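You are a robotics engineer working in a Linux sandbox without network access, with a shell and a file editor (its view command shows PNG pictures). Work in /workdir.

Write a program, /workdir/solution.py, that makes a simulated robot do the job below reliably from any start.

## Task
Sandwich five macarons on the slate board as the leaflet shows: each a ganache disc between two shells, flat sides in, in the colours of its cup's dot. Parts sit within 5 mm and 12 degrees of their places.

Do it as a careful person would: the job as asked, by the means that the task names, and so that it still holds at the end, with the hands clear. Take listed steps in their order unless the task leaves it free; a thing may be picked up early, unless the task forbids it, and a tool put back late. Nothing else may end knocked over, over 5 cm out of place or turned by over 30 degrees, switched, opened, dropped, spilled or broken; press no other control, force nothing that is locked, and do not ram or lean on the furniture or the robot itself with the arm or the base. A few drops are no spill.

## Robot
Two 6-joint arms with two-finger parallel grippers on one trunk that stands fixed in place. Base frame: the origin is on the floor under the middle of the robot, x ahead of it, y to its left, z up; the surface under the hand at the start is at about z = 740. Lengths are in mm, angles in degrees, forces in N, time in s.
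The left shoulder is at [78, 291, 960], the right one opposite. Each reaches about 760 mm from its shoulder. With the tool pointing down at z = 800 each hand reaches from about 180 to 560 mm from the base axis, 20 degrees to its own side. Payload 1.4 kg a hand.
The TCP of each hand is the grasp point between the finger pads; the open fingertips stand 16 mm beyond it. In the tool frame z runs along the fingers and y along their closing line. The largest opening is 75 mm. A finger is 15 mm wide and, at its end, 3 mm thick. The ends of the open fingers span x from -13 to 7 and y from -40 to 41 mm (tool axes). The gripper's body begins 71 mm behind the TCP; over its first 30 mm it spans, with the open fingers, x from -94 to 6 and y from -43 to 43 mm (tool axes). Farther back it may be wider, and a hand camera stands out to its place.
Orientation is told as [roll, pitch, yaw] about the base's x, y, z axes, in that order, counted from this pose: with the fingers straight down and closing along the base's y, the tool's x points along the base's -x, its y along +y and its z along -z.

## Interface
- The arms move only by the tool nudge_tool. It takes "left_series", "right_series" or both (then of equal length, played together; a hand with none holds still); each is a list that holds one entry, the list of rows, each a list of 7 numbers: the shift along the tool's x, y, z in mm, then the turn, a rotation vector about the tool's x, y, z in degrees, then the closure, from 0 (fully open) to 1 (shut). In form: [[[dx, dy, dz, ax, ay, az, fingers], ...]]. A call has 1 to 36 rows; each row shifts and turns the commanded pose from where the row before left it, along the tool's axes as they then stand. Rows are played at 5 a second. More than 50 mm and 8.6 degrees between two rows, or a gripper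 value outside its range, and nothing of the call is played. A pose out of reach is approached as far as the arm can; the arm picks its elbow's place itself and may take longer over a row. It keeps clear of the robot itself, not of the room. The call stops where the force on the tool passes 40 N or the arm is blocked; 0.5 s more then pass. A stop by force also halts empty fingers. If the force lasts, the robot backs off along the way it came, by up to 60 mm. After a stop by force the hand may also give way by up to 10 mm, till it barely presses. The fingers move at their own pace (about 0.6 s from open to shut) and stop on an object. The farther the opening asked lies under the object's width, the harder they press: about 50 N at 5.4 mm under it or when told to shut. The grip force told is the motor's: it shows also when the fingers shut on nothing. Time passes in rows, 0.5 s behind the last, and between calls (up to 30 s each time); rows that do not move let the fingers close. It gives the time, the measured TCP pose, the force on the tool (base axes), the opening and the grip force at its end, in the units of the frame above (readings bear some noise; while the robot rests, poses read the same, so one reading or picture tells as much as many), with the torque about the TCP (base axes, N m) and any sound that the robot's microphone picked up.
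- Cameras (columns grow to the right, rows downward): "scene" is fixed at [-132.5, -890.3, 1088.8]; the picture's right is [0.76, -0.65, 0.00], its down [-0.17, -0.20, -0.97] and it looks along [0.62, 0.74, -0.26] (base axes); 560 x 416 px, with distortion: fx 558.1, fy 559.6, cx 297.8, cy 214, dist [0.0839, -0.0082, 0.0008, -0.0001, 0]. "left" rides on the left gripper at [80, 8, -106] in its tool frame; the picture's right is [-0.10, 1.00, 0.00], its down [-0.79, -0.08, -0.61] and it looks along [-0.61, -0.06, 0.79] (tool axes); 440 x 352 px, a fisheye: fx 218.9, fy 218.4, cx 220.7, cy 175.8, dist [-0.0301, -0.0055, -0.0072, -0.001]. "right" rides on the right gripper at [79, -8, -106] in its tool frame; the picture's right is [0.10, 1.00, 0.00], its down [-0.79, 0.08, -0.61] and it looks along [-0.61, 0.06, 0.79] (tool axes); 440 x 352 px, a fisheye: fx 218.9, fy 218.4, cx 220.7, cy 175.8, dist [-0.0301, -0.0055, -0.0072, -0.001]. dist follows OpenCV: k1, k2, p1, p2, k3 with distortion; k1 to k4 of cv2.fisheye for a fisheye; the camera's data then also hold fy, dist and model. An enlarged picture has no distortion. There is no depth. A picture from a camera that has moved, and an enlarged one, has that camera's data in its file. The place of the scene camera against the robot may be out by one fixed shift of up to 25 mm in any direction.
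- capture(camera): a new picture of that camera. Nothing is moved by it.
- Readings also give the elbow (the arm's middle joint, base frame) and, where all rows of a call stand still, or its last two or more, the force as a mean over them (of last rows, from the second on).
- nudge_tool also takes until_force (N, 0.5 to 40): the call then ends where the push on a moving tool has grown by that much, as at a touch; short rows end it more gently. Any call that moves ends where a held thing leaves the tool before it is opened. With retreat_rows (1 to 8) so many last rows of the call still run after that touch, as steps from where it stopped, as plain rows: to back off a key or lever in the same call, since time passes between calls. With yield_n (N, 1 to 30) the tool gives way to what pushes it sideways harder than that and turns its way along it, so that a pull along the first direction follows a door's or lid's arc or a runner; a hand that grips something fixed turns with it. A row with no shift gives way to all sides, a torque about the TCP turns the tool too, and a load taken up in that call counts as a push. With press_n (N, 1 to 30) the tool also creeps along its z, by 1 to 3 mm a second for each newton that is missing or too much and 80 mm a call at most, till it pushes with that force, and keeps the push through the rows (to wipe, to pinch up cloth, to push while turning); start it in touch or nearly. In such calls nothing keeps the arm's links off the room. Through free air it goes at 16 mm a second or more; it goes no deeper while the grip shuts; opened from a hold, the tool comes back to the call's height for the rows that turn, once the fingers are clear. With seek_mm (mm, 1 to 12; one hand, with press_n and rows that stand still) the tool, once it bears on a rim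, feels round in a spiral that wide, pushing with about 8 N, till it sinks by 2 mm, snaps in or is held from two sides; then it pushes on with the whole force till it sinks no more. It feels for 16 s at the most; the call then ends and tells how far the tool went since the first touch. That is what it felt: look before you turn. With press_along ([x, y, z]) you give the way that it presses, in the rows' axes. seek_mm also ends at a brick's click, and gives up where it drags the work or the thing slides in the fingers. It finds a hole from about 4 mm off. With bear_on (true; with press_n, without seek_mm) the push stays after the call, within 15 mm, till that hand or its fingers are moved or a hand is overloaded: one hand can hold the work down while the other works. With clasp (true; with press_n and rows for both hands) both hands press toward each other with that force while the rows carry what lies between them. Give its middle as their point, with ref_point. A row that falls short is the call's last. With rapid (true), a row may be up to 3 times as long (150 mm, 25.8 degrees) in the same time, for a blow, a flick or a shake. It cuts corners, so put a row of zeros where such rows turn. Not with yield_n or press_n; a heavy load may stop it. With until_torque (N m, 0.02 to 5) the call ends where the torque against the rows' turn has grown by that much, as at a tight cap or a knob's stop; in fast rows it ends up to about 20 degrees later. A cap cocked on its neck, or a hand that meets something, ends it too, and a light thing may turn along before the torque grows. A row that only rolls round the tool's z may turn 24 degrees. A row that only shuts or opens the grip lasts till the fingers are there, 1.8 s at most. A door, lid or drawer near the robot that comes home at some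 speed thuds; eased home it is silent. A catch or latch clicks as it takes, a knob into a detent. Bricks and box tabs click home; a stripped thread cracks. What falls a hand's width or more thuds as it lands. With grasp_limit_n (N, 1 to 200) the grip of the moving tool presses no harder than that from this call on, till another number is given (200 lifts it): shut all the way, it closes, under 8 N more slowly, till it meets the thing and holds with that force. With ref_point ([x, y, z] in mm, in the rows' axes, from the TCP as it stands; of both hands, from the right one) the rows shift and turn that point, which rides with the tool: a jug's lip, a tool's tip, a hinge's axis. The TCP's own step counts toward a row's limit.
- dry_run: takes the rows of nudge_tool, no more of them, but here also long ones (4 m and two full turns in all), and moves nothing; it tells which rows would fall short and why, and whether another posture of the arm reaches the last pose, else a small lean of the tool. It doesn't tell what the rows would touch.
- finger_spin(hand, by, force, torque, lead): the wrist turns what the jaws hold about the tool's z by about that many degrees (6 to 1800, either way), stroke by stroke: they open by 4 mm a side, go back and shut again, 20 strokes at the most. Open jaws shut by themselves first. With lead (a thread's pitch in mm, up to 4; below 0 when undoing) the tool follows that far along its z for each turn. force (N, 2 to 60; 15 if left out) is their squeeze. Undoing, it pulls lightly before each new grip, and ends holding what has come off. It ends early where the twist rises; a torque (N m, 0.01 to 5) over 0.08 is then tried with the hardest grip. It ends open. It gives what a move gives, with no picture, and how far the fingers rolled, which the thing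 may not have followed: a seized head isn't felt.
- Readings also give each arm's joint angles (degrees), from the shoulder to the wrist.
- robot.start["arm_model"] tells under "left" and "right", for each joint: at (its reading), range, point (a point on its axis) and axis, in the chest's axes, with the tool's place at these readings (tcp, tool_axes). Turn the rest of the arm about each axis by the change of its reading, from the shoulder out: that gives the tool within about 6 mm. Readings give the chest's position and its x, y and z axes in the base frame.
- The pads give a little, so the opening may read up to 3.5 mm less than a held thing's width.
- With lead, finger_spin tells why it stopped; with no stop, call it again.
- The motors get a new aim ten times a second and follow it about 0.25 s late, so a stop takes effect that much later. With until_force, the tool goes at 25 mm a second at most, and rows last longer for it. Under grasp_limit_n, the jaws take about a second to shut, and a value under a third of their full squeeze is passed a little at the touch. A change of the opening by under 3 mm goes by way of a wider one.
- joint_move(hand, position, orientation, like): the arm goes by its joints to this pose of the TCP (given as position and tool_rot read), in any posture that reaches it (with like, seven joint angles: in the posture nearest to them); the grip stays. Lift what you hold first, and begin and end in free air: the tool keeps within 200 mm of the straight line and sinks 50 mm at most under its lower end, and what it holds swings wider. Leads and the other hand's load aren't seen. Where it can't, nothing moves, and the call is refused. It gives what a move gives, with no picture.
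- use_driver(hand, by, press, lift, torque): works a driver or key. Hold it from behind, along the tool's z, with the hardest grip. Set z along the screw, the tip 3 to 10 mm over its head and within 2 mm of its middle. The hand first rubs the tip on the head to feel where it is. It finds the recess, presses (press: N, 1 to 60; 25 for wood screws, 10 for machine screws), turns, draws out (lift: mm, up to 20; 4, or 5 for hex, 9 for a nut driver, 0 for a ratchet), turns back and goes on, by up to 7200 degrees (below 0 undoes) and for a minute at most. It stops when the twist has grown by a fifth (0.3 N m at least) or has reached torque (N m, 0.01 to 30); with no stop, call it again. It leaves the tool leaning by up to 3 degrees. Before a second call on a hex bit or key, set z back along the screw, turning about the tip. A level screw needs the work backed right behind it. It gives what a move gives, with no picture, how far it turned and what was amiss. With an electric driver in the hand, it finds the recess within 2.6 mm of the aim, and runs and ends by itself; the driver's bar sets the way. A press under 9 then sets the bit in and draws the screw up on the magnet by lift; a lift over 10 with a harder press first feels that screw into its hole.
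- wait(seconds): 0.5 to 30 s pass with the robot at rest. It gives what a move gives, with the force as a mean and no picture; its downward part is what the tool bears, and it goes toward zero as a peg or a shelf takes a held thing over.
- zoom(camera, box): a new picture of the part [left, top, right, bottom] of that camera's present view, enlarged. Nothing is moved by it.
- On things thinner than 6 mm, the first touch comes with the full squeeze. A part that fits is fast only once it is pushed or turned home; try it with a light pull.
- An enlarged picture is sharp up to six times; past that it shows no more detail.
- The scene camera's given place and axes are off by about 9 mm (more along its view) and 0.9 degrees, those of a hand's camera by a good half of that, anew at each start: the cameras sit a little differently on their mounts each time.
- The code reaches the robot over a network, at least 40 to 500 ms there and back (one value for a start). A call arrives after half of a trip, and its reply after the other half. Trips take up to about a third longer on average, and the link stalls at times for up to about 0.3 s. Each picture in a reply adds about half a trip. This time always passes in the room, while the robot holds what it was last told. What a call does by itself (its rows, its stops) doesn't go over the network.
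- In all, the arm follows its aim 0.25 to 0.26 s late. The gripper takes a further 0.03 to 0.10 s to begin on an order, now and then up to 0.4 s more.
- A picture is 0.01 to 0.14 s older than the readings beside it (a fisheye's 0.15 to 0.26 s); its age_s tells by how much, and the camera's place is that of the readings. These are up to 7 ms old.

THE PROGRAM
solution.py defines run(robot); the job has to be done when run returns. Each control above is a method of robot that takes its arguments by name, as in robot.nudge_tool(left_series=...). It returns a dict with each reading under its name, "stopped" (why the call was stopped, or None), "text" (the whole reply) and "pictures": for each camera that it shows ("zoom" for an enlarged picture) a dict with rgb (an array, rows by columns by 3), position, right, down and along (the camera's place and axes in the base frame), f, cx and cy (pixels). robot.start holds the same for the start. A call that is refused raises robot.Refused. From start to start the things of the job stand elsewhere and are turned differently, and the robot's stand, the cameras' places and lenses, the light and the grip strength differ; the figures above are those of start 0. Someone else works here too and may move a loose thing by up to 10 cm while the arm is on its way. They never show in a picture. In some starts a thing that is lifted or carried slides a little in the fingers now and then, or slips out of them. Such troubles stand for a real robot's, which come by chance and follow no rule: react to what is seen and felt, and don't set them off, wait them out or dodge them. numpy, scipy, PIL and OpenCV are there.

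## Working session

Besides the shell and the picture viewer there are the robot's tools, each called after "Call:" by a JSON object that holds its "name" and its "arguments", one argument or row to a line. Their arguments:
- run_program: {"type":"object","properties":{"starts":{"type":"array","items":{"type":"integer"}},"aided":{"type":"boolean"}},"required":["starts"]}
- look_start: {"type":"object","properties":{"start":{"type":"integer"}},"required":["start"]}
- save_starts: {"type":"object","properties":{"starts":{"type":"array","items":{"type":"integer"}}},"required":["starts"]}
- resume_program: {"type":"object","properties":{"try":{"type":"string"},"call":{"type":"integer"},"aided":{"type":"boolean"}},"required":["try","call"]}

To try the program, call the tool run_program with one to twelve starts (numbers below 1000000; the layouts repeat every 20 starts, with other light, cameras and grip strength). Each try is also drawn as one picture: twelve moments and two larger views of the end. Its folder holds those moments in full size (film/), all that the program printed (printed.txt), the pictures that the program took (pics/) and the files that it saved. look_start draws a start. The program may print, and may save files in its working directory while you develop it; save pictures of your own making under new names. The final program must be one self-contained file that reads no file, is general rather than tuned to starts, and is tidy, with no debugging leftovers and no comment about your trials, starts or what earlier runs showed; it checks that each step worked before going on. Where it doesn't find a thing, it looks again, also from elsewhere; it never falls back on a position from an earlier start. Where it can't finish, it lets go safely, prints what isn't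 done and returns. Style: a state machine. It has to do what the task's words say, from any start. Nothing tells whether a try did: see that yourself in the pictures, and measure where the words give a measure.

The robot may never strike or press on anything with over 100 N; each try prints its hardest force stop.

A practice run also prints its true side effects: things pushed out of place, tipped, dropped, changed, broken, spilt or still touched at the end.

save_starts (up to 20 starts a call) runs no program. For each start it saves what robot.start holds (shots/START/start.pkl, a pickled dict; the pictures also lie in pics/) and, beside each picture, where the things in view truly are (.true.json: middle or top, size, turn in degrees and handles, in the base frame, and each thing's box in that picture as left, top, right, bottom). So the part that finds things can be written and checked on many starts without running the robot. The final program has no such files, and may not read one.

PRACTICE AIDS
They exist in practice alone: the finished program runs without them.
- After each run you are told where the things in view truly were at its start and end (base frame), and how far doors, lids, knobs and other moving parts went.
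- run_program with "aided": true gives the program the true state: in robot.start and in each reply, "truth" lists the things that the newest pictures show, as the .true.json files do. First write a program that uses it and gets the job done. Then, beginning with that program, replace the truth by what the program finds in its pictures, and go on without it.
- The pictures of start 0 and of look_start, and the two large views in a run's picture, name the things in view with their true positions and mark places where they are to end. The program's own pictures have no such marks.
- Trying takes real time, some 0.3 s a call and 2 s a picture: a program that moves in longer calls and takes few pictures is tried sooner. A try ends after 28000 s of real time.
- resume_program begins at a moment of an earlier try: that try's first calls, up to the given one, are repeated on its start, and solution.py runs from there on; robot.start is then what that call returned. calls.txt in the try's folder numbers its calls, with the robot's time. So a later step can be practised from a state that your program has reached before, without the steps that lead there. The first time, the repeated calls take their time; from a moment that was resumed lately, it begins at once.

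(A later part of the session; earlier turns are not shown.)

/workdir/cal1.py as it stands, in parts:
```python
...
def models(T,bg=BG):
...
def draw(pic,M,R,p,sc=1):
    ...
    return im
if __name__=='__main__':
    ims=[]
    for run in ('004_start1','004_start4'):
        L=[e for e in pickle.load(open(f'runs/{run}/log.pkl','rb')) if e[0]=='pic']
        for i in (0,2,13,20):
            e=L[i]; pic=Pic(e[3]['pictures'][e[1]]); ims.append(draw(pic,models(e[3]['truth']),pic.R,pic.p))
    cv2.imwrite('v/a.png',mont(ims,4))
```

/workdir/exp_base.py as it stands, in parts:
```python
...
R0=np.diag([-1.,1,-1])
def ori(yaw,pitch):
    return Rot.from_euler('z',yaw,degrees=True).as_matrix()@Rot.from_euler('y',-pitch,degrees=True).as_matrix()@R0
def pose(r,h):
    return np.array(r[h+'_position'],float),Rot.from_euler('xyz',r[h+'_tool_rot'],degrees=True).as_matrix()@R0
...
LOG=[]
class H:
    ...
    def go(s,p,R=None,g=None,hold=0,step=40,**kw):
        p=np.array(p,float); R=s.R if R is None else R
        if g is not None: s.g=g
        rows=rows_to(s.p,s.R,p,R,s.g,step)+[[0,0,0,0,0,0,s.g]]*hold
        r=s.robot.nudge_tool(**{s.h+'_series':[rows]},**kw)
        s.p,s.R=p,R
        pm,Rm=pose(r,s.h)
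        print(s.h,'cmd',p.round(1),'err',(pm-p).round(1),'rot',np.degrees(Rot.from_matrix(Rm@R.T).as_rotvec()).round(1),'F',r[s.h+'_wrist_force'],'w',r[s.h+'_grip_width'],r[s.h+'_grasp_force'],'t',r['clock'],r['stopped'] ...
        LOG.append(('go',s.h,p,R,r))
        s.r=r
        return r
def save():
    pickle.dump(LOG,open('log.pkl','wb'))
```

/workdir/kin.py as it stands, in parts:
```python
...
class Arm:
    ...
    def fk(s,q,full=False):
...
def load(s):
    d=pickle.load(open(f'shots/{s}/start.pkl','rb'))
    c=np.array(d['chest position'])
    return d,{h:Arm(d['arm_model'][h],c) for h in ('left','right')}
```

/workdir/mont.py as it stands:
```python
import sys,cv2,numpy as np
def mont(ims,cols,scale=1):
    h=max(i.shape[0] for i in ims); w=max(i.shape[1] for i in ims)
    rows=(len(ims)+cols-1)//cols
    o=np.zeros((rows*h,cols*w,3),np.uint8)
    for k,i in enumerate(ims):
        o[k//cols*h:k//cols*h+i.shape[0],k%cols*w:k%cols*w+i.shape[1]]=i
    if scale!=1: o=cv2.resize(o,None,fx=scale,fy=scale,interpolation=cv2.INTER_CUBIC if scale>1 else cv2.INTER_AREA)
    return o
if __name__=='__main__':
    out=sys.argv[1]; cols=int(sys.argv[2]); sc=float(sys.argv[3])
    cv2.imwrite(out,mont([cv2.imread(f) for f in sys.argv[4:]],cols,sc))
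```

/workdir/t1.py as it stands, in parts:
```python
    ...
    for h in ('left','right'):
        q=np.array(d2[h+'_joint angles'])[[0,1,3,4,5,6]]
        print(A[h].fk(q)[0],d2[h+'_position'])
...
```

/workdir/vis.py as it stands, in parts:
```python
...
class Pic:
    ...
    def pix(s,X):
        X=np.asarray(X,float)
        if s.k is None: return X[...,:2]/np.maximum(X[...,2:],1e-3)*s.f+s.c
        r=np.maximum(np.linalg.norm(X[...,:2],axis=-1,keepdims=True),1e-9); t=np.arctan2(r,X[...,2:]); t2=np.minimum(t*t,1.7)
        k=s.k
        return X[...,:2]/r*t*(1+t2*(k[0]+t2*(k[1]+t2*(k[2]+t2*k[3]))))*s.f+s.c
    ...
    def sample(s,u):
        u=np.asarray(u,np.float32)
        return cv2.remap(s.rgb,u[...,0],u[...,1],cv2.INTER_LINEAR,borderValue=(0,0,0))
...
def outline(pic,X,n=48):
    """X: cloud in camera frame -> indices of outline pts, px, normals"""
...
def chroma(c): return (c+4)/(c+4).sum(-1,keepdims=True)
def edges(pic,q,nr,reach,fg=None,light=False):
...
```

View /workdir/v/b.png

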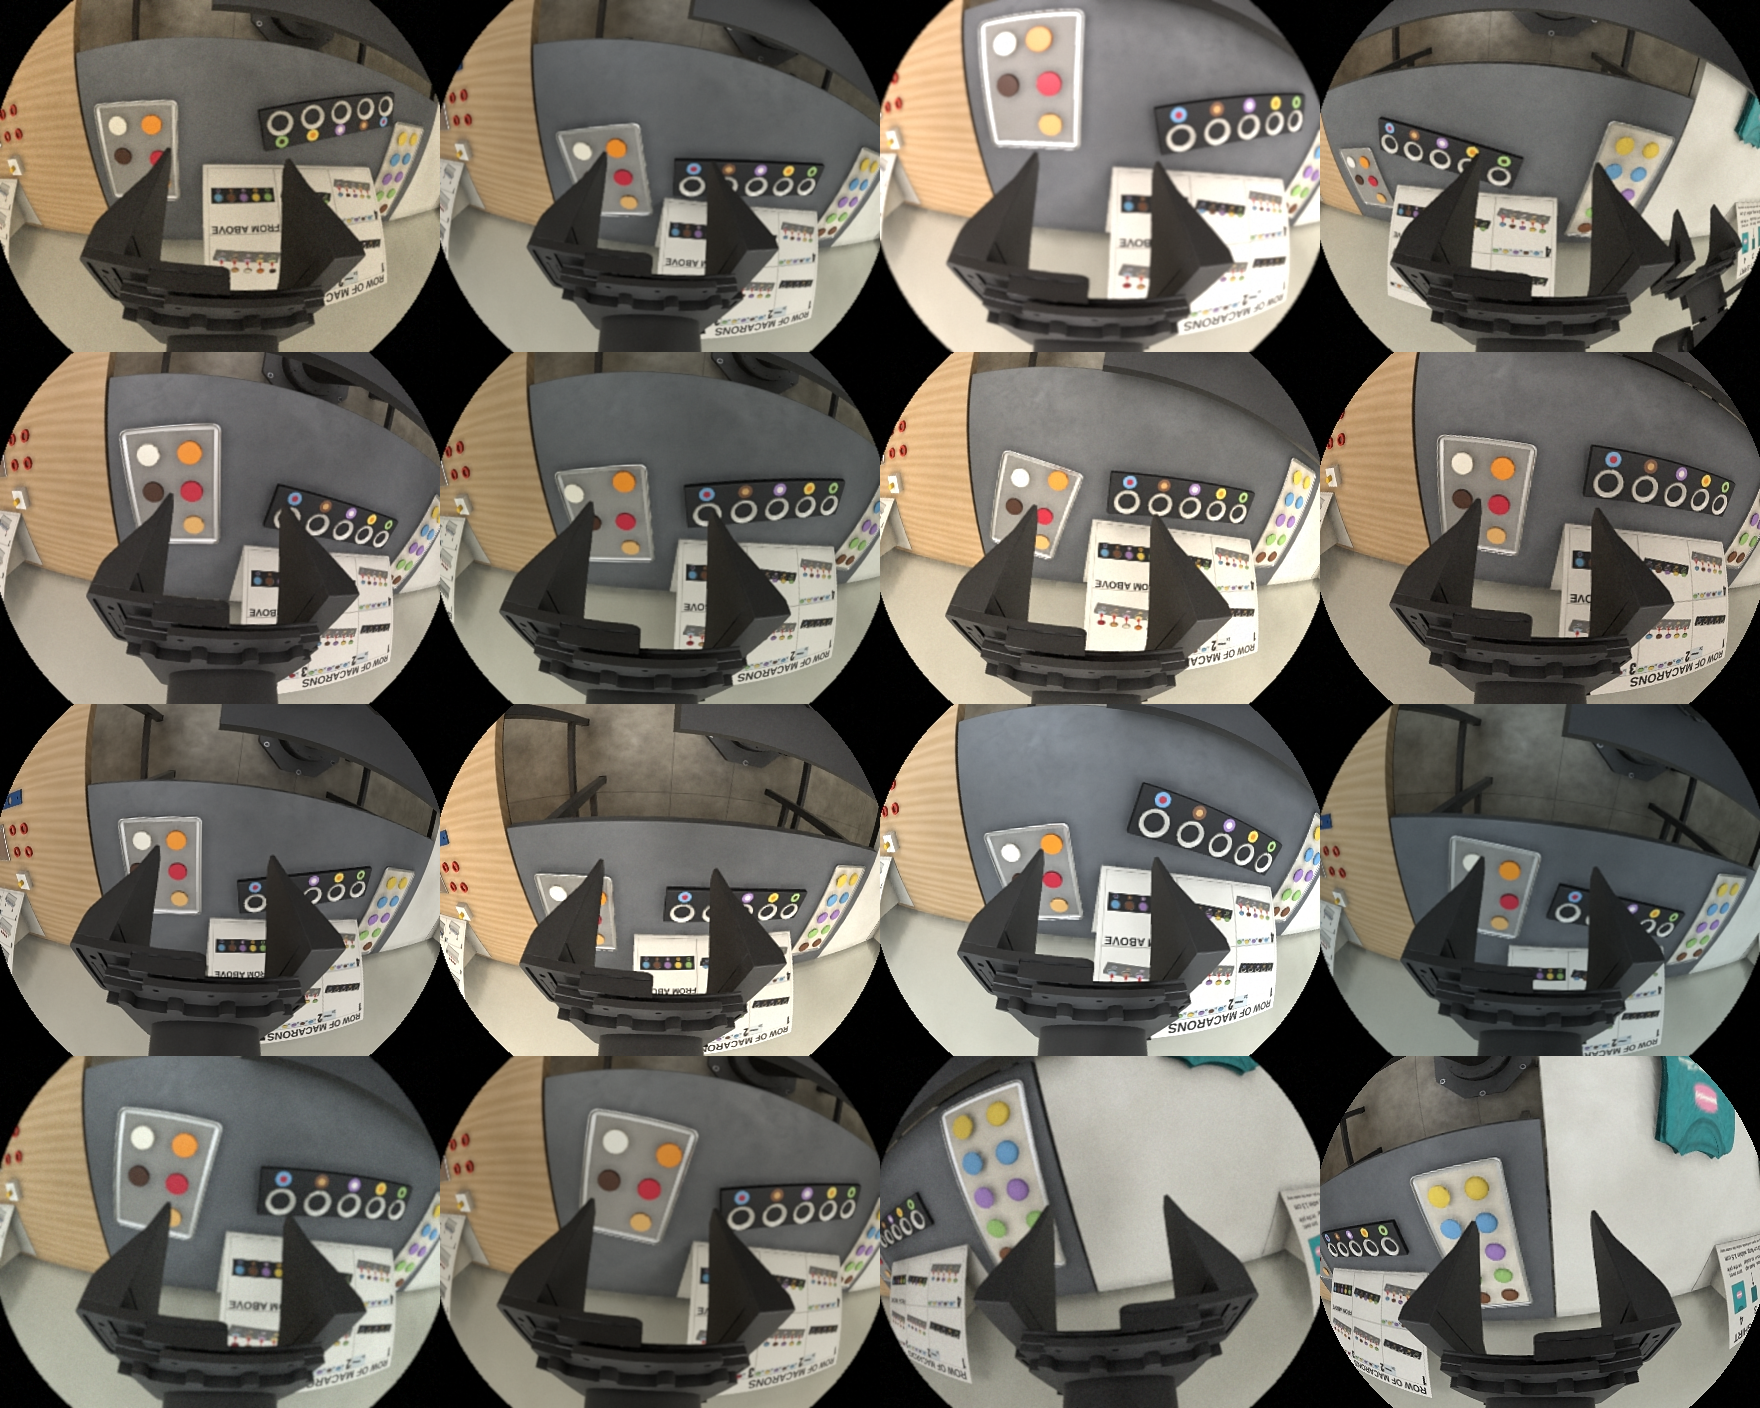

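```bash
cd /workdir; python3 - <<'E'
import pickle,json,cv2,numpy as np,collections
C=collections.defaultdict(list)
for s in range(20):
    for h in ('left','right'):
        im=cv2.imread(f'shots/{s}/pics/000_{h}.png')[...,::-1]
        for t in json.load(open(f'shots/{s}/pics/000_{h}.true.json'))['things']:
            if 'box' not in t: continue
            l,tp,r,b=t['box']
            if 'board' in t['name'] or min(r-l,b-tp)<14: continue
            x,y=(l+r)//2,(tp+b)//2
            c=np.median(im[y-2:y+3,x-2:x+3].reshape(-1,3),0)
            C[t['name']].append(c)
for n,c in C.items():
    c=np.array(c); hsv=cv2.cvtColor(c[None].astype(np.float32)/255,cv2.COLOR_RGB2HSV)[0]
    print(n,len(c),np.median(c,0),'H',np.percentile(hsv[:,0],[0,5,50,95,100]).round(),'S',np.percentile(hsv[:,1],[0,5,50,95,100]).round(2),'V',np.percentile(hsv[:,2],[0,5,50,95,100]).round(2))
E
cat > cal2.py <<'E'
from cal1 import *
HUE={'yellow':(38,62),'blue':(190,222),'purple':(255,300),'green':(75,125),'brown':(8,32),'mango':(22,42),'raspberry':(335,365),'caramel':(25,45),'chocolate':(0,30)}
DOT=['green','yellow','purple','brown','blue']
def blobs(pic,col):
    hsv=cv2.cvtColor(pic.rgb/255,cv2.COLOR_RGB2HSV); lo,hi=HUE[col]
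    m=(((hsv[...,0]-lo)%360)<hi-lo)&(hsv[...,1]>{'purple':.15,'blue':.33}.get(col,.3))&(hsv[...,2]>.15)
    cs,_=cv2.findContours(m.astype(np.uint8),cv2.RETR_EXTERNAL,cv2.CHAIN_APPROX_NONE)
    o=[]
    for c in cs:
        h=cv2.convexHull(c); M=cv2.moments(h)
        if M['m00']>25: o.append((M['m10']/M['m00'],M['m01']/M['m00'],M['m00']))
    return np.array(o).reshape(-1,3)
def mods(T): return models([t for t in T if 'tray' not in t['name']])
def fit(pic,M,R,p,coarse=True):
    def pose_of(x): return Rot.from_rotvec(x[:3]).as_matrix()@R,p+x[3:]
    x=np.zeros(6)
    if coarse:
        P=[];U=[]
        for n,X,l in M:
            if l: continue
            col=DOT[int(n[3])] if n.startswith('dot') else n.split()[0]
            Xc=(X-p)@R
            if Xc[:,2].min()<20: continue
            q=outline(pic,Xc)[3]; a=cv2.contourArea(q.astype(np.float32)); b=blobs(pic,col)
            if not len(b): continue
            b=b[np.abs(np.log(b[:,2]/a))<0.45]
            if not len(b): continue
            d=np.linalg.norm(b[:,:2]-q.mean(0),axis=1)
            if d.min()<25: P.append(X.mean(0));U.append(b[d.argmin(),:2])
        P=np.array(P);U=np.array(U)
        if len(P)<2: return None
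        def f(x):
            Rr,pp=pose_of(x); return np.r_[(pic.pix((P-pp)@Rr)-U).ravel(),x[:3]*10,x[3:]/10]
        x=least_squares(f,x,loss='cauchy',f_scale=1.5).x
    for reach in (5,3,3):
        Rr,pp=pose_of(x); P=[];U=[];N=[];I=[]
        for k,(n,X,l) in enumerate(M):
            Xc=(X-pp)@Rr
            if Xc[:,2].min()<20: continue
            i,j,w,q,nr=outline(pic,Xc,36)
            if np.ptp(q,axis=0).min()<8 or np.abs(q).max()>1000: continue
            c=q.mean(0); fg=np.median(pic.sample((c+(q-c)*0.75)[None])[0],0)
            if fg.sum()<120 or (not l and np.linalg.norm(chroma(fg)-1/3)<0.03): continue
            off,ok,out=edges(pic,q,nr,reach,light=l)
            if not n.startswith('dot'): ok&=out.sum(1)>170
            if ok.sum()<18: continue
            P.append((X[i]*(1-w)+X[j]*w)[ok]);U.append((q+nr*off[:,None])[ok]);N.append(nr[ok]);I+=[k]*ok.sum()
        if not P: return None
        P,U,N=map(np.concatenate,(P,U,N)); I=np.array(I)
        def f(x):
            Rr,pp=pose_of(x); return np.r_[((pic.pix((P-pp)@Rr)-U)*N).sum(1),x[:3]*1,x[3:]/100]
        r=least_squares(f,x,loss='cauchy',f_scale=0.7); x=r.x
    res=f(x)[:-6]
    return pose_of(x),x,len(set(I)),np.median(np.abs(res)),(P,U,N,I,res)
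if __name__=='__main__':
    for run in sys.argv[1:]:
        L=[e for e in pickle.load(open(f'runs/{run}/log.pkl','rb')) if e[0]=='pic']; out=[];ims=[]
        for e in L:
            h=e[1]; pic=Pic(e[3]['pictures'][h]); M=mods(e[3]['truth']); r=fit(pic,M,pic.R,pic.p)
            if r is None: print('fail');continue
            (R,p),x,n,res,ex=r; pt,Rt=pose(e[2],h)
            dR=R@pic.R.T; dt=p+dR@(pt-pic.p)-pt
            print(h[0],np.array(e[2][h+'_joint angles'])[[0,1,3,4,5,6]].round().astype(int),'rot',np.degrees(x[:3]).round(1),'tcp',dt.round(1),n,round(res,2))
            out.append(dict(h=h,q=np.array(e[2][h+'_joint angles'])[[0,1,3,4,5,6]],R=R,p=p,R0=pic.R,p0=pic.p,n=n,res=res,ex=ex,pic=pic,M=M,r=e[2]))
            ims.append(draw(pic,M,R,p))
        pickle.dump(out,open(f'runs/{run}/cal.pkl','wb'))
        cv2.imwrite('v/a.png',mont(ims[::3],4))
E
python3 cal2.py 004_start1 004_start4
```

```text
green shell 35 [150. 188. 111.] H [30. 81. 90. 94. 95.] S [0.11 0.39 0.41 0.44 0.44] V [0.22 0.63 0.74 0.86 0.91]
yellow shell 44 [217. 188.  81.] H [44. 45. 48. 51. 54.] S [0.56 0.59 0.61 0.65 0.66] V [0.7  0.72 0.85 1.   1.  ]
purple shell 41 [159. 123. 178.] H [216. 267. 273. 287. 289.] S [0.09 0.26 0.3  0.34 0.34] V [0.21 0.56 0.7  0.81 0.89]
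blue shell 42 [107.5 156.5 190.5] H [201. 202. 205. 207. 208.] S [0.37 0.38 0.44 0.48 0.48] V [0.64 0.65 0.75 0.87 0.94]
mango ganache disc 18 [239.5 149.5  60. ] H [29. 30. 32. 38. 43.] S [0.37 0.62 0.76 0.82 0.82] V [0.76 0.79 0.94 1.   1.  ]
vanilla ganache disc 19 [239. 227. 212.] H [  0.   0.  48. 144. 300.] S [0.   0.   0.1  0.24 0.5 ] V [0.01 0.71 0.94 1.   1.  ]
caramel ganache disc 14 [215. 167. 101.] H [33. 34. 36. 42. 44.] S [0.42 0.45 0.53 0.54 0.55] V [0.7  0.75 0.84 1.   1.  ]
raspberry ganache disc 17 [187.  56.  70.] H [351. 352. 354. 355. 357.] S [0.57 0.65 0.71 0.74 0.74] V [0.61 0.65 0.73 0.96 1.  ]
brown shell 16 [121.   83.5  58.5] H [21. 22. 24. 26. 26.] S [0.46 0.47 0.51 0.55 0.56] V [0.4  0.4  0.47 0.57 0.62]
chocolate ganache disc 10 [84.  63.5 51.5] H [15. 16. 20. 23. 23.] S [0.3  0.31 0.41 0.48 0.49] V [0.29 0.3  0.33 0.47 0.51]
l [24 22 96 61 89 24] rot [ 3.3 -2.2 -2. ] tcp [-1.   2.6 -1.5] 14 0.29
l [ 24  26 103  51  90  24] rot [ 3.3 -2.1 -2. ] tcp [ 0.2  3.1 -1. ] 13 0.37
l [ 27  25 118  37  90  26] rot [ 3.3 -2.3 -2. ] tcp [ 1.3  4.9 -2.1] 11 0.39
l [ 32  26 117  37  90  -7] rot [ 2.2 -2.7 -2. ] tcp [4.3 4.9 0.2] 6 0.37
l [ 24  22 122  36  90  53] rot [ 3.6 -1.6 -2.2] tcp [-1.1  2.6 -1.7] 8 0.32
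l [ 26  34 102  43  90   6] rot [ 3.1 -2.5 -1.8] tcp [ 1.8  4.  -0.5] 15 0.54
l [ 27  20 126  15  92   7] rot [ 3.6 -2.2 -0.7] tcp [ 0.5  4.5 -0.4] 9 0.51
l [ 23  35 100  34  91   4] rot [ 3.5 -2.4 -1.4] tcp [-0.   2.4 -0. ] 11 0.47
l [ 24  23 124   3  92   4] rot [ 3.6 -2.1 -0.2] tcp [-1.   4.1 -0.8] 8 0.45
l [ 21  36 100  18  91   1] rot [ 3.7 -2.  -0.4] tcp [-1.7  1.6 -0.1] 8 0.44
l [ 21  30 118  -8  91   1] rot [ 2.7 -1.4  0.4] tcp [-2.2  2.6 -1.4] 6 0.34
l [ 19  38 104  -2  90  -1] rot [ 3.  -1.7  0.6] tcp [-2.4  1.1 -0.9] 4 0.32
l [ 23  25 134 -24  92   2] rot [ 2.9 -1.3  0.6] tcp [-1.1  4.3 -1. ] 7 0.35
r [-34  40  68  71  91 -33] rot [-1.2  0.1 -0.6] tcp [-2.9  4.8 -1.4] 7 0.34
r [-34  43  75  62  91 -33] rot [-1.2  0.2 -0.7] tcp [-3.9  4.4 -1.3] 7 0.44
r [-29  47  80  54  90 -29] rot [-0.9 -0.1 -0.3] tcp [-3.1  4.6 -2.8] 7 0.53
r [-26  43  88  50  90 -66] rot [-1.   0.7 -0.5] tcp [-4.2  0.8 -2.4] 8 0.7
r [-32  48  78  54  90  -2] rot [ 1.5  0.9 -0.3] tcp [ 0.2  4.  -1.4] 5 0.33
r [-34  36 100  28  80 -31] rot [-0.2  0.2 -0.5] tcp [-3.9  4.2 -4. ] 5 0.62
r [-30  42  90  29  80 -29] rot [-0.6  0.4 -0.6] tcp [-4.2  3.6 -2.5] 3 0.4
r [ 21  12 109  50  93  20] rot [-0.4 -1.  -0.5] tcp [-3.8  3.4 -2.8] 19 0.3
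r [ 19  21 108  42  93  19] rot [-0.5 -1.1 -0.4] tcp [-3.9  3.7 -3.2] 15 0.37
r [  1  26 112  33  91   2] rot [-0.6 -1.1 -0.6] tcp [-3.4  2.  -2.8] 12 0.47
r [ 11  27 110  33  92  10] rot [-0.4 -1.5 -0.4] tcp [-3.2  3.4 -3.6] 11 0.5
r [ 18  29 107  34  93  18] rot [-0.3 -1.3 -0.3] tcp [-3.   3.5 -3.8] 11 0.47
r [ 25  33 101  37  94  24] rot [-0.1 -1.  -0.2] tcp [-2.5  2.7 -4.3] 12 0.4
r [32 38 92 41 95 32] rot [-0.2 -1.  -0.1] tcp [-2.6  3.  -4.6] 12 0.4
r [33 39 91 40 90 -1] rot [-0.3 -1.  -0.3] tcp [-1.9 -1.  -5.3] 10 0.37
r [ 33  25 118   8  90  -1] rot [ 0.7  0.4 -0.2] tcp [-0.9 -1.9 -5.8] 6 0.4
r [ 14  20 125  13  69 -42] rot [ 0.1 -0.6 -0.3] tcp [-2.  -0.6 -7.6] 6 0.32
r [ 23  36  97  47  90 -38] rot [ 0.1 -1.  -0.2] tcp [-2.6 -1.7 -5. ] 6 0.47
l [22 23 95 62 90 21] rot [ 0.4 -0.2  1.3] tcp [-1.5 -4.3 -6.9] 13 0.3
l [ 21  27 102  52  90  21] rot [ 0.4 -0.2  1.2] tcp [-1.2 -4.9 -6.6] 13 0.33
l [ 24  26 117  38  90  23] rot [ 0.5 -0.3  1.5] tcp [ 0.1 -2.8 -7.2] 12 0.35
l [ 29  27 116  38  90 -10] rot [0.7 0.2 1.5] tcp [-3.2 -0.4 -5.9] 7 0.42
l [ 21  24 120  37  90  50] rot [ 0.6 -0.1  1.3] tcp [ 2.6 -3.9 -7. ] 7 0.33
l [ 23  35 101  44  90   3] rot [ 0.5 -0.4  1.6] tcp [-2.4 -2.9 -6.1] 14 0.45
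l [ 23  20 125  15  91   4] rot [0.4 0.1 1.5] tcp [-2.3 -2.5 -6.7] 10 0.41
l [20 36 99 35 90  1] rot [ 0.4 -0.2  1.3] tcp [-2.5 -3.4 -6.5] 12 0.42
l [ 20  24 123   4  90   1] rot [-0.   0.2  1.1] tcp [-1.9 -4.1 -7.5] 9 0.42
l [17 37 98 19 89 -2] rot [-0.9  0.4  0.9] tcp [-1.9 -3.  -6.2] 6 0.35
l [ 17  30 117  -7  89  -2] rot [-1.1  0.7  0.6] tcp [-1.7 -4.6 -6.8] 6 0.3
l [ 15  38 103  -2  87  -3] rot [-1.   0.8  1.1] tcp [-1.2 -4.8 -6.2] 4 0.32
l [ 18  26 134 -23  89  -2] rot [-1.   1.1  0.6] tcp [-0.8 -2.9 -6.4] 7 0.33
r [-32  33  80  67  90 -31] rot [-1.6  0.9  6.7] tcp [-0.1  0.6  4.1] 9 0.32
r [-32  36  87  57  90 -31] rot [-1.6  1.   6.7] tcp [2.  0.5 4. ] 10 0.37
r [-27  41  91  48  90 -28] rot [-2.1  1.8  6.7] tcp [ 3.4 -0.3  5. ] 7 0.4
r [-24  37  98  45  90 -63] rot [-2.4  2.5  6.6] tcp [8.3 1.1 4.5] 8 0.5
r [-30  42  89  48  90   0] rot [-0.2  2.2  7. ] tcp [ 0.5 -0.5  4.4] 5 0.54
r [-31  30 110  24  80 -30] rot [-2.8  2.1  5.8] tcp [0.8 0.2 1.4] 5 0.55
r [-28  36 100  24  80 -27] rot [-2.9  2.3  6.1] tcp [ 1.1 -1.   2.2] 3 0.57
r [ 31  10 111  50  95  30] rot [-4.5 -1.3  6.3] tcp [-0.2 -7.7 -0.7] 18 0.33
r [ 28  19 112  41  95  29] rot [-4.5 -1.1  6.3] tcp [-0.3 -7.4 -0.4] 16 0.35
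r [ 10  20 120  29  92  10] rot [-4.2 -0.3  6. ] tcp [ 0.2 -7.6  1.5] 14 0.38
r [ 19  23 117  30  93  18] rot [-4.4 -0.9  6.2] tcp [ 0.1 -7.6 -0.3] 13 0.47
r [ 27  27 111  33  94  26] rot [-4.  -0.6  6.3] tcp [ 1.8 -9.2 -1.9] 11 0.37
r [ 33  32 103  36  95  32] rot [-4.1 -0.8  6.4] tcp [ 1.7 -9.1 -2.7] 10 0.44
r [40 39 91 42 96 39] rot [-4.3 -1.5  6.4] tcp [ 1.1 -9.4 -3.5] 11 0.42
r [41 39 91 40 92  7] rot [-4.2 -1.8  6.2] tcp [ 6.9 -9.4 -3.5] 9 0.43
r [ 42  26 117   8  93   7] rot [-5.6 -2.5  5. ] tcp [ 5.9 -9.9 -4.7] 10 0.37
r [ 24  16 130   8  73 -32] rot [-4.  -1.6  5.2] tcp [ 8.3 -4.5 -6.7] 5 0.32
r [ 31  34 100  45  90 -29] rot [-1.8  2.2  6.7] tcp [13.2 -5.  -3.7] 3 0.31
```

```bash
cd /workdir; cat > cal3.py <<'E'
from cal1 import *
from kin import load,Arm
def campose(arm,q,x,mount,prev,mode):
    Rm,tm=mount
    p,R,P,Ax=arm.fk(q,True)
    dq=x[:6].copy()
    if 'g' in mode:
        # gravity torque with point masses
        pts=[(P[1]+P[2])/2,(P[2]+P[3])/2,P[4],p+R@[-44,0,-110]]; ms=[1.5,1.0,0.4,0.9]; first=[1,2,3,5]
        tau=np.array([sum(m*np.dot(np.cross(c-P[j],[0,0,-9.81]),Ax[j]) for c,m,f in zip(pts,ms,first) if f>=j) for j in range(6)])/1000
        dq[1:5]+=x[12:16]*tau[1:5]
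    if 'b' in mode: dq+=x[16:22]*prev
    p2,R2=arm.fk(q+dq)
    if 's' in mode: p2=p2+x[22:25]
    return R2@Rm@Rot.from_rotvec(np.radians(x[6:9])).as_matrix(), p2+R2@(tm+x[9:12])
for run in sys.argv[1:]:
    d,A=load(int(run.split('start')[1])%20)
    D=pickle.load(open(f'runs/{run}/cal.pkl','rb'))
    for h in ('left','right'):
        E=[e for e in D if e['h']==h]; arm=A[h]
        pq=arm.at
        for e in E:
            p,R=arm.fk(e['q']); e['mount']=(R.T@e['R0'],R.T@(e['p0']-p)); e['dir']=np.sign(e['q']-pq); pq=e['q']
        for mode in ('','s','g','gs','gb','gbs'):
            def f(x):
                o=[]
                for e in E:
                    R,p=campose(arm,e['q'],x,e['mount'],e['dir'],mode); P,U,N,I,_=e['ex']
                    o.append(((e['pic'].pix((P-p)@R)-U)*N).sum(1)[::2])
                return np.concatenate(o+[x*0.3])
            r=least_squares(f,np.zeros(25),loss='soft_l1',f_scale=0.7); x=r.x
            er=[];ep=[]
            for e in E:
                R,p=campose(arm,e['q'],x,e['mount'],e['dir'],mode)
                er.append(np.degrees(Rot.from_matrix(e['R']@R.T).as_rotvec())); t=np.array([0,0,135.]); ep.append(e['p']+e['R']@t-p-R@t)
            print(run,h,mode,'cost',round(r.cost),'base',round(sum((np.sqrt(1+(e['ex'][4][::2]/.7)**2)-1).sum()*.49 for e in E)),'rot',np.std(er,0).round(2),'pos',np.std(ep,0).round(2))
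            print('    off',x[:6].round(1),'mrot',x[6:9].round(1),'mpos',x[9:12].round(1),'g',x[12:16].round(2),'b',x[16:22].round(2),'s',x[22:].round(1))
E
time python3 cal3.py 004_start1 004_start4
```

```text
004_start1 left  cost 596 base 391 rot [0.29 0.22 0.11] pos [0.64 0.35 0.6 ]
    off [ 1.5  0.7 -0.1 -1.   3.4 44.5] mrot [ -0.2 -27.3  35.8] mpos [-41.   89.7  -3.5] g [0. 0. 0. 0.] b [0. 0. 0. 0. 0. 0.] s [0. 0. 0.]
004_start1 left s cost 537 base 391 rot [0.29 0.24 0.11] pos [0.67 0.37 0.41]
    off [ 1.3 -0.4  1.  -0.9  3.7  9. ] mrot [-0.1 -5.9  7.8] mpos [-0.5 24.  -4.2] g [ 0. -0.  0.  0.] b [ 0. -0. -0. -0.  0.  0.] s [ 3.4 -3.7 -3.3]
004_start1 left g cost 510 base 391 rot [0.24 0.15 0.13] pos [0.5 0.5 0.3]
    off [ 1.5  0.7 -0.3 -1.1  3.3  0.3] mrot [-0.1 -0.1  1.1] mpos [ 2.8  4.1 -1.6] g [ -0.06   0.11   0.53 -11.45] b [0. 0. 0. 0. 0. 0.] s [0. 0. 0.]
004_start1 left gs cost 507 base 391 rot [0.24 0.17 0.13] pos [0.52 0.47 0.35]
    off [ 1.3 -0.8  0.9 -1.   3.2  0.2] mrot [-0.1 -0.   1.2] mpos [ 2.7  3.5 -0.9] g [ 1.000e-02  5.000e-02  6.000e-01 -1.032e+01] b [-0. -0. -0. -0.  0.  0.] s [ 3.3 -2.1 -1.5]
004_start1 left gb cost 475 base 391 rot [0.25 0.17 0.14] pos [0.46 0.43 0.23]
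    off [ 1.3 -0.2  0.1 -1.2  3.1 -0.7] mrot [0.  0.5 0.6] mpos [ 2.7  0.9 -0.9] g [ 0.02  0.06  0.55 -6.57] b [-0.04 -0.06 -0.03 -0.07  0.07  0.01] s [0. 0. 0.]
004_start1 left gbs cost 473 base 391 rot [0.26 0.17 0.14] pos [0.48 0.41 0.27]
    off [ 1.1 -0.9  0.8 -1.1  3.3 -1. ] mrot [-0.1  0.5  0.3] mpos [ 2.6  0.7 -0.8] g [ 0.05  0.03  0.49 -6.36] b [-0.04 -0.06 -0.04 -0.08  0.06  0.01] s [ 1.7 -2.4 -0.8]
004_start1 right  cost 1036 base 560 rot [0.63 0.47 0.18] pos [1.45 1.31 1.46]
    off [ 0.4  0.5  0.3 -0.8  1.1  2.2] mrot [-0.2  1.2 -0.9] mpos [ 3.6 -1.  -0.7] g [0. 0. 0. 0.] b [0. 0. 0. 0. 0. 0.] s [0. 0. 0.]
004_start1 right s cost 868 base 560 rot [0.6  0.51 0.19] pos [1.06 1.09 1.38]
    off [ 0.1  0.1  0.9 -1.3  0.8  3. ] mrot [-0.1  1.7 -1.9] mpos [ 5.2 -3.3 -0.7] g [-0.  0. -0. -0.] b [ 0.  0. -0.  0. -0.  0.] s [2.9 1.9 0.6]
004_start1 right g cost 947 base 560 rot [0.66 0.44 0.21] pos [1.22 1.09 1.62]
    off [ 0.3 -1.4 -0.1 -0.5  0.9  2.2] mrot [-0.4  1.1 -1.2] mpos [ 3.3 -0.6  5.3] g [0.1  0.13 0.94 4.94] b [0. 0. 0. 0. 0. 0.] s [0. 0. 0.]
004_start1 right gs cost 809 base 560 rot [0.62 0.49 0.21] pos [0.91 0.97 1.56]
    off [ 0.1 -1.7  0.7 -1.   0.6  2.5] mrot [-0.2  1.2 -1.8] mpos [ 4.9 -1.4  3.1] g [0.11 0.08 0.63 3.11] b [-0. -0.  0.  0. -0.  0.] s [ 3.   1.2 -0.7]
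004_start1 right gb cost 896 base 560 rot [0.67 0.4  0.2 ] pos [1.22 1.05 1.6 ]
    off [ 0.5 -1.3 -0.1 -0.5  1.   1. ] mrot [-0.3  0.3 -0.1] mpos [3.5 1.5 4.5] g [0.11 0.12 0.66 3.77] b [-0.04 -0.05  0.   -0.06 -0.09 -0.05] s [0. 0. 0.]
004_start1 right gbs cost 751 base 560 rot [0.61 0.45 0.2 ] pos [0.91 0.83 1.48]
    off [ 0.2 -2.   1.  -0.7  0.6  1.2] mrot [-0.1  0.3 -0.6] mpos [4.9 1.3 1. ] g [0.14 0.   0.17 0.72] b [ 0.   -0.07 -0.01 -0.05 -0.11 -0.05] s [ 3.1  1.  -3.6]
004_start4 left  cost 645 base 326 rot [0.36 0.33 0.28] pos [0.65 0.6  0.57]
    off [ 0.6  0.5  0.1 -0.7  1.8  3. ] mrot [ 0.5 -1.7  0.1] mpos [1.6 1.1 2.4] g [0. 0. 0. 0.] b [0. 0. 0. 0. 0. 0.] s [0. 0. 0.]
004_start4 left s cost 511 base 326 rot [0.35 0.26 0.29] pos [0.55 0.6  0.31]
    off [ 0.5 -0.8  1.3 -0.6  1.1  6.4] mrot [ 0.4 -3.3  3.4] mpos [1.1 6.4 1.2] g [-0. -0.  0.  0.] b [ 0. -0.  0.  0. -0. -0.] s [ 5.6  0.2 -4.4]
004_start4 left g cost 510 base 326 rot [0.3  0.28 0.27] pos [0.46 0.67 0.34]
    off [ 0.5  1.5 -0.5 -0.8  1.7  4.1] mrot [ 0.4 -2.4  1.1] mpos [1.4 3.2 2.3] g [ -0.13   0.18   0.09 -12.9 ] b [0. 0. 0. 0. 0. 0.] s [0. 0. 0.]
004_start4 left gs cost 492 base 326 rot [0.38 0.22 0.28] pos [0.43 0.68 0.35]
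    off [ 0.3 -1.7  1.6 -0.7  0.7  7.2] mrot [ 0.3 -3.6  4.3] mpos [0.7 7.4 4.3] g [ 0.03  0.03  0.49 -8.02] b [-0. -0. -0. -0.  0.  0.] s [ 6.4  0.2 -3.4]
004_start4 left gb cost 476 base 326 rot [0.33 0.25 0.26] pos [0.42 0.64 0.27]
    off [ 0.3  0.9 -0.2 -0.7  1.5  3.2] mrot [ 0.3 -1.8  0.7] mpos [1.1 0.3 3.2] g [ -0.07   0.13   0.14 -12.8 ] b [-0.07 -0.03 -0.02 -0.06  0.01  0.05] s [0. 0. 0.]
004_start4 left gbs cost 467 base 326 rot [0.4  0.22 0.28] pos [0.42 0.67 0.28]
    off [ 0.1 -1.6  1.4 -0.6  0.9  4.2] mrot [ 0.3 -2.   2. ] mpos [0.9 1.  4.4] g [ 0.05  0.03  0.37 -9.67] b [-0.06 -0.04 -0.02 -0.05 -0.    0.05] s [ 5.  -0.4 -2.8]
004_start4 right  cost 2691 base 510 rot [0.68 0.77 0.17] pos [3.13 3.57 3.53]
    off [ 1.8  1.7 -1.3  2.1  3.1 -8.3] mrot [-1.  -1.7  2.9] mpos [-4.3  0.8 -1.4] g [0. 0. 0. 0.] b [0. 0. 0. 0. 0. 0.] s [0. 0. 0.]
004_start4 right s cost 1284 base 510 rot [0.6  0.81 0.18] pos [2.01 1.31 2.77]
    off [ 1.6  0.7 -0.1  1.6  2.9 -1. ] mrot [-0.8  2.7 -3.2] mpos [  2.4 -12.8  -3.7] g [-0.  0. -0. -0.] b [ 0. -0.  0. -0.  0.  0.] s [11.6  1.1 -2.1]
004_start4 right g cost 2408 base 510 rot [0.78 0.87 0.27] pos [2.51 3.24 3.06]
    off [ 1.5 -1.  -2.6  4.1  2.5 -6.6] mrot [-2.  -1.3  0.7] mpos [-1.8  0.2 16. ] g [0.1  0.06 3.33 8.54] b [0. 0. 0. 0. 0. 0.] s [0. 0. 0.]
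004_start4 right gs cost 1200 base 510 rot [0.64 0.84 0.25] pos [1.57 1.35 2.79]
    off [ 1.4 -1.4 -0.6  2.3  2.5 -2.9] mrot [-1.2  1.1 -2.3] mpos [ 4.  -7.2  7.3] g [0.12 0.07 1.71 5.24] b [ 0. -0.  0.  0.  0.  0.] s [11.4  1.   0.8]
004_start4 right gb cost 2138 base 510 rot [0.74 0.91 0.32] pos [2.64 2.89 2.85]
    off [ 1.6 -0.2 -2.9  3.5  2.5 -6.8] mrot [-1.9 -1.7  0.8] mpos [-2.   0.3 12.3] g [0.04 0.24 2.52 7.58] b [-0.25 -0.13 -0.17 -0.28 -0.22 -0.22] s [0. 0. 0.]
004_start4 right gbs cost 1088 base 510 rot [0.68 0.92 0.27] pos [1.58 1.14 2.72]
    off [ 1.4 -0.9 -0.3  2.   2.2 -5.3] mrot [-1.2 -0.8 -0.7] mpos [ 4.2 -2.1  6.7] g [0.08 0.08 1.11 4.95] b [-0.06 -0.15 -0.14 -0.24 -0.12 -0.09] s [10.9  1.5  2.1]
real	0m57.738s
user	1m28.307s
sys	0m0.228s
```

```bash
cd /workdir; sed -i "s/^        print(s.h,'cmd'/        print(file=FLOG,*(s.h,'cmd'/; s/list(r.get('pictures',{})))$/));FLOG.flush()/" exp_base.py; sed -i "s/^LOG=\[\]/LOG=[];FLOG=open('log.txt','w')/" exp_base.py; grep -n "FLOG" exp_base.py
cat exp_base.py > solution.py; cat >> solution.py <<'E'
def run(robot):
    L=H(robot,'left');R=H(robot,'right')
    T=robot.start['truth']
    def find(n,flip=None):
        return np.array([t for t in T if t['name'].startswith(n) and (flip is None or (t['tilt']>90)==flip)][0]['centre'])
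    def zoom(A,b,cam=None):
        r=robot.zoom(camera=cam or A.h,box=list(b)); LOG.append(('zoom',cam or A.h,A.r,r))
    def snap(A,boxes=((110,70,330,246),)):
        r=robot.capture(camera=A.h); LOG.append(('pic',A.h,A.r,r))
        for b in boxes: zoom(A,b)
    def scene_at(A,p,half):
        c=robot.start['pictures']['scene']; d=np.array(p)-c['position']
        u=c['cx']+c['f']*d@c['right']/(d@c['along']); v=c['cy']+c['f']*d@c['down']/(d@c['along'])
        zoom(A,[int(u-half),int(v-half*.75),int(u+half),int(v+half*.75)],'scene')
    R.go([330,-450,900],ori(-35,0),hold=3); scene_at(R,R.p+[0,0,15],55); scene_at(R,R.p+[0,0,80],150)
    R.go([330,-450,900],ori(55,0),hold=3); scene_at(R,R.p+[0,0,15],55); scene_at(R,R.p+[0,0,80],150)
    b=find('slate')
    R.go([b[0]-60,b[1],900],ori(0,35),hold=3); snap(R,[(150,120,290,232),(145,130,205,190),(245,130,305,190)])
    T=LOG[-1][-1]['truth']; b=find('slate')
    R.go(R.p,g=0.45,hold=4); snap(R,[(150,120,290,232)])
    R.go(R.p,g=1.0,hold=4); snap(R,[(150,120,290,232)])
    R.go([b[0]-20,b[1],850],ori(8,15),g=0,hold=4); snap(R)
    R.go([b[0]+10,b[1],800],ori(8,15),hold=3); snap(R,[(110,70,330,246),(170,70,280,160)])
    R.go([b[0]-10,b[1],790],ori(8,40),hold=3); snap(R,[(110,70,330,246),(170,90,280,180)])
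    R.go([b[0]-60,b[1],860],ori(8,20),hold=3); snap(R)
    R.go([b[0]-60,b[1]-100,860],ori(40,20),hold=3); snap(R)
    R.go([b[0]-60,b[1]+100,860],ori(-20,20),hold=3); snap(R)
    R.go([b[0]-60,b[1]-60,860],ori(80,0),hold=3); snap(R)
    save()
E
```

```text
16:LOG=[];FLOG=open('log.txt','w')
27:        print(file=FLOG,*(s.h,'cmd',p.round(1),'err',(pm-p).round(1),'rot',np.degrees(Rot.from_matrix(Rm@R.T).as_rotvec()).round(1),'F',r[s.h+'_wrist_force'],'w',r[s.h+'_grip_width'],r[s.h+'_grasp_force'],'t',r['clock'],r['stopped'],));FLOG.flush()
```

Call:
{"name": "run_program", "arguments": {
  "starts": [7],
  "aided": true
}}

```text
start 7: the program ran to its end; ended at 42 s after 40 calls; force stops 0; side effects: none; picture: runs/005_start7/film.png
truly, at the start (base frame, mm): slate board middle [418.0, -240.0, 749.0], turned -82.0 degrees; green shell middle [519.0, 93.0, 749.0], turned 92.0 degrees; chocolate ganache disc middle [469.0, -567.0, 748.0], turned -78.0 degrees; green shell middle [516.0, 160.0, 749.0], turned -88.0 degrees; yellow shell middle [318.0, 84.0, 749.0], turned 92.0 degrees; mango ganache disc middle [390.0, -516.0, 748.0], turned -78.0 degrees; yellow shell middle [315.0, 152.0, 749.0], turned -88.0 degrees; purple shell middle [452.0, 90.0, 749.0], turned 92.0 degrees; vanilla ganache disc middle [403.0, -580.0, 748.0], turned -78.0 degrees; purple shell middle [449.0, 158.0, 749.0], turned -88.0 degrees; brown shell middle [586.0, 95.0, 749.0], turned 92.0 degrees; caramel ganache disc middle [521.0, -488.0, 748.0], turned -78.0 degrees; brown shell middle [583.0, 163.0, 749.0], turned -88.0 degrees; blue shell middle [385.0, 87.0, 749.0], turned 92.0 degrees; raspberry ganache disc middle [455.0, -502.0, 748.0], turned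 -78.0 degrees; blue shell middle [382.0, 155.0, 749.0], turned -88.0 degrees
truly, at the end (base frame, mm): slate board middle [418.0, -240.0, 749.0], turned -82.0 degrees; green shell middle [519.0, 93.0, 749.0], turned 92.0 degrees; chocolate ganache disc middle [469.0, -567.0, 748.0], turned -78.0 degrees; green shell middle [516.0, 160.0, 749.0], turned -88.0 degrees; yellow shell middle [318.0, 84.0, 749.0], turned 92.0 degrees; mango ganache disc middle [390.0, -516.0, 748.0], turned -78.0 degrees; yellow shell middle [315.0, 152.0, 749.0], turned -88.0 degrees; purple shell middle [452.0, 90.0, 749.0], turned 92.0 degrees; vanilla ganache disc middle [403.0, -580.0, 748.0], turned -78.0 degrees; purple shell middle [449.0, 158.0, 749.0], turned -88.0 degrees; brown shell middle [586.0, 95.0, 749.0], turned 92.0 degrees; caramel ganache disc middle [521.0, -488.0, 748.0], turned -78.0 degrees; brown shell middle [583.0, 163.0, 749.0], turned -88.0 degrees; blue shell middle [385.0, 87.0, 749.0], turned 92.0 degrees; raspberry ganache disc middle [455.0, -502.0, 748.0], turned -78.0 degrees; blue shell middle [382.0, 155.0, 749.0], turned -88.0 degrees
```

```bash
cd /workdir; python3 - <<'E'
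import pickle,cv2,glob
from mont import mont
L=pickle.load(open(glob.glob('runs/005*')[0]+'/log.pkl','rb'))
Z=[e[3]['pictures']['zoom']['rgb'][...,::-1] for e in L if e[0]=='zoom']
print(len(Z))
cv2.imwrite('v/a.png',mont([Z[i] for i in (0,1,2,3,5,6,7,8,9,12,14,15)],3))
E
```

```text
18
```

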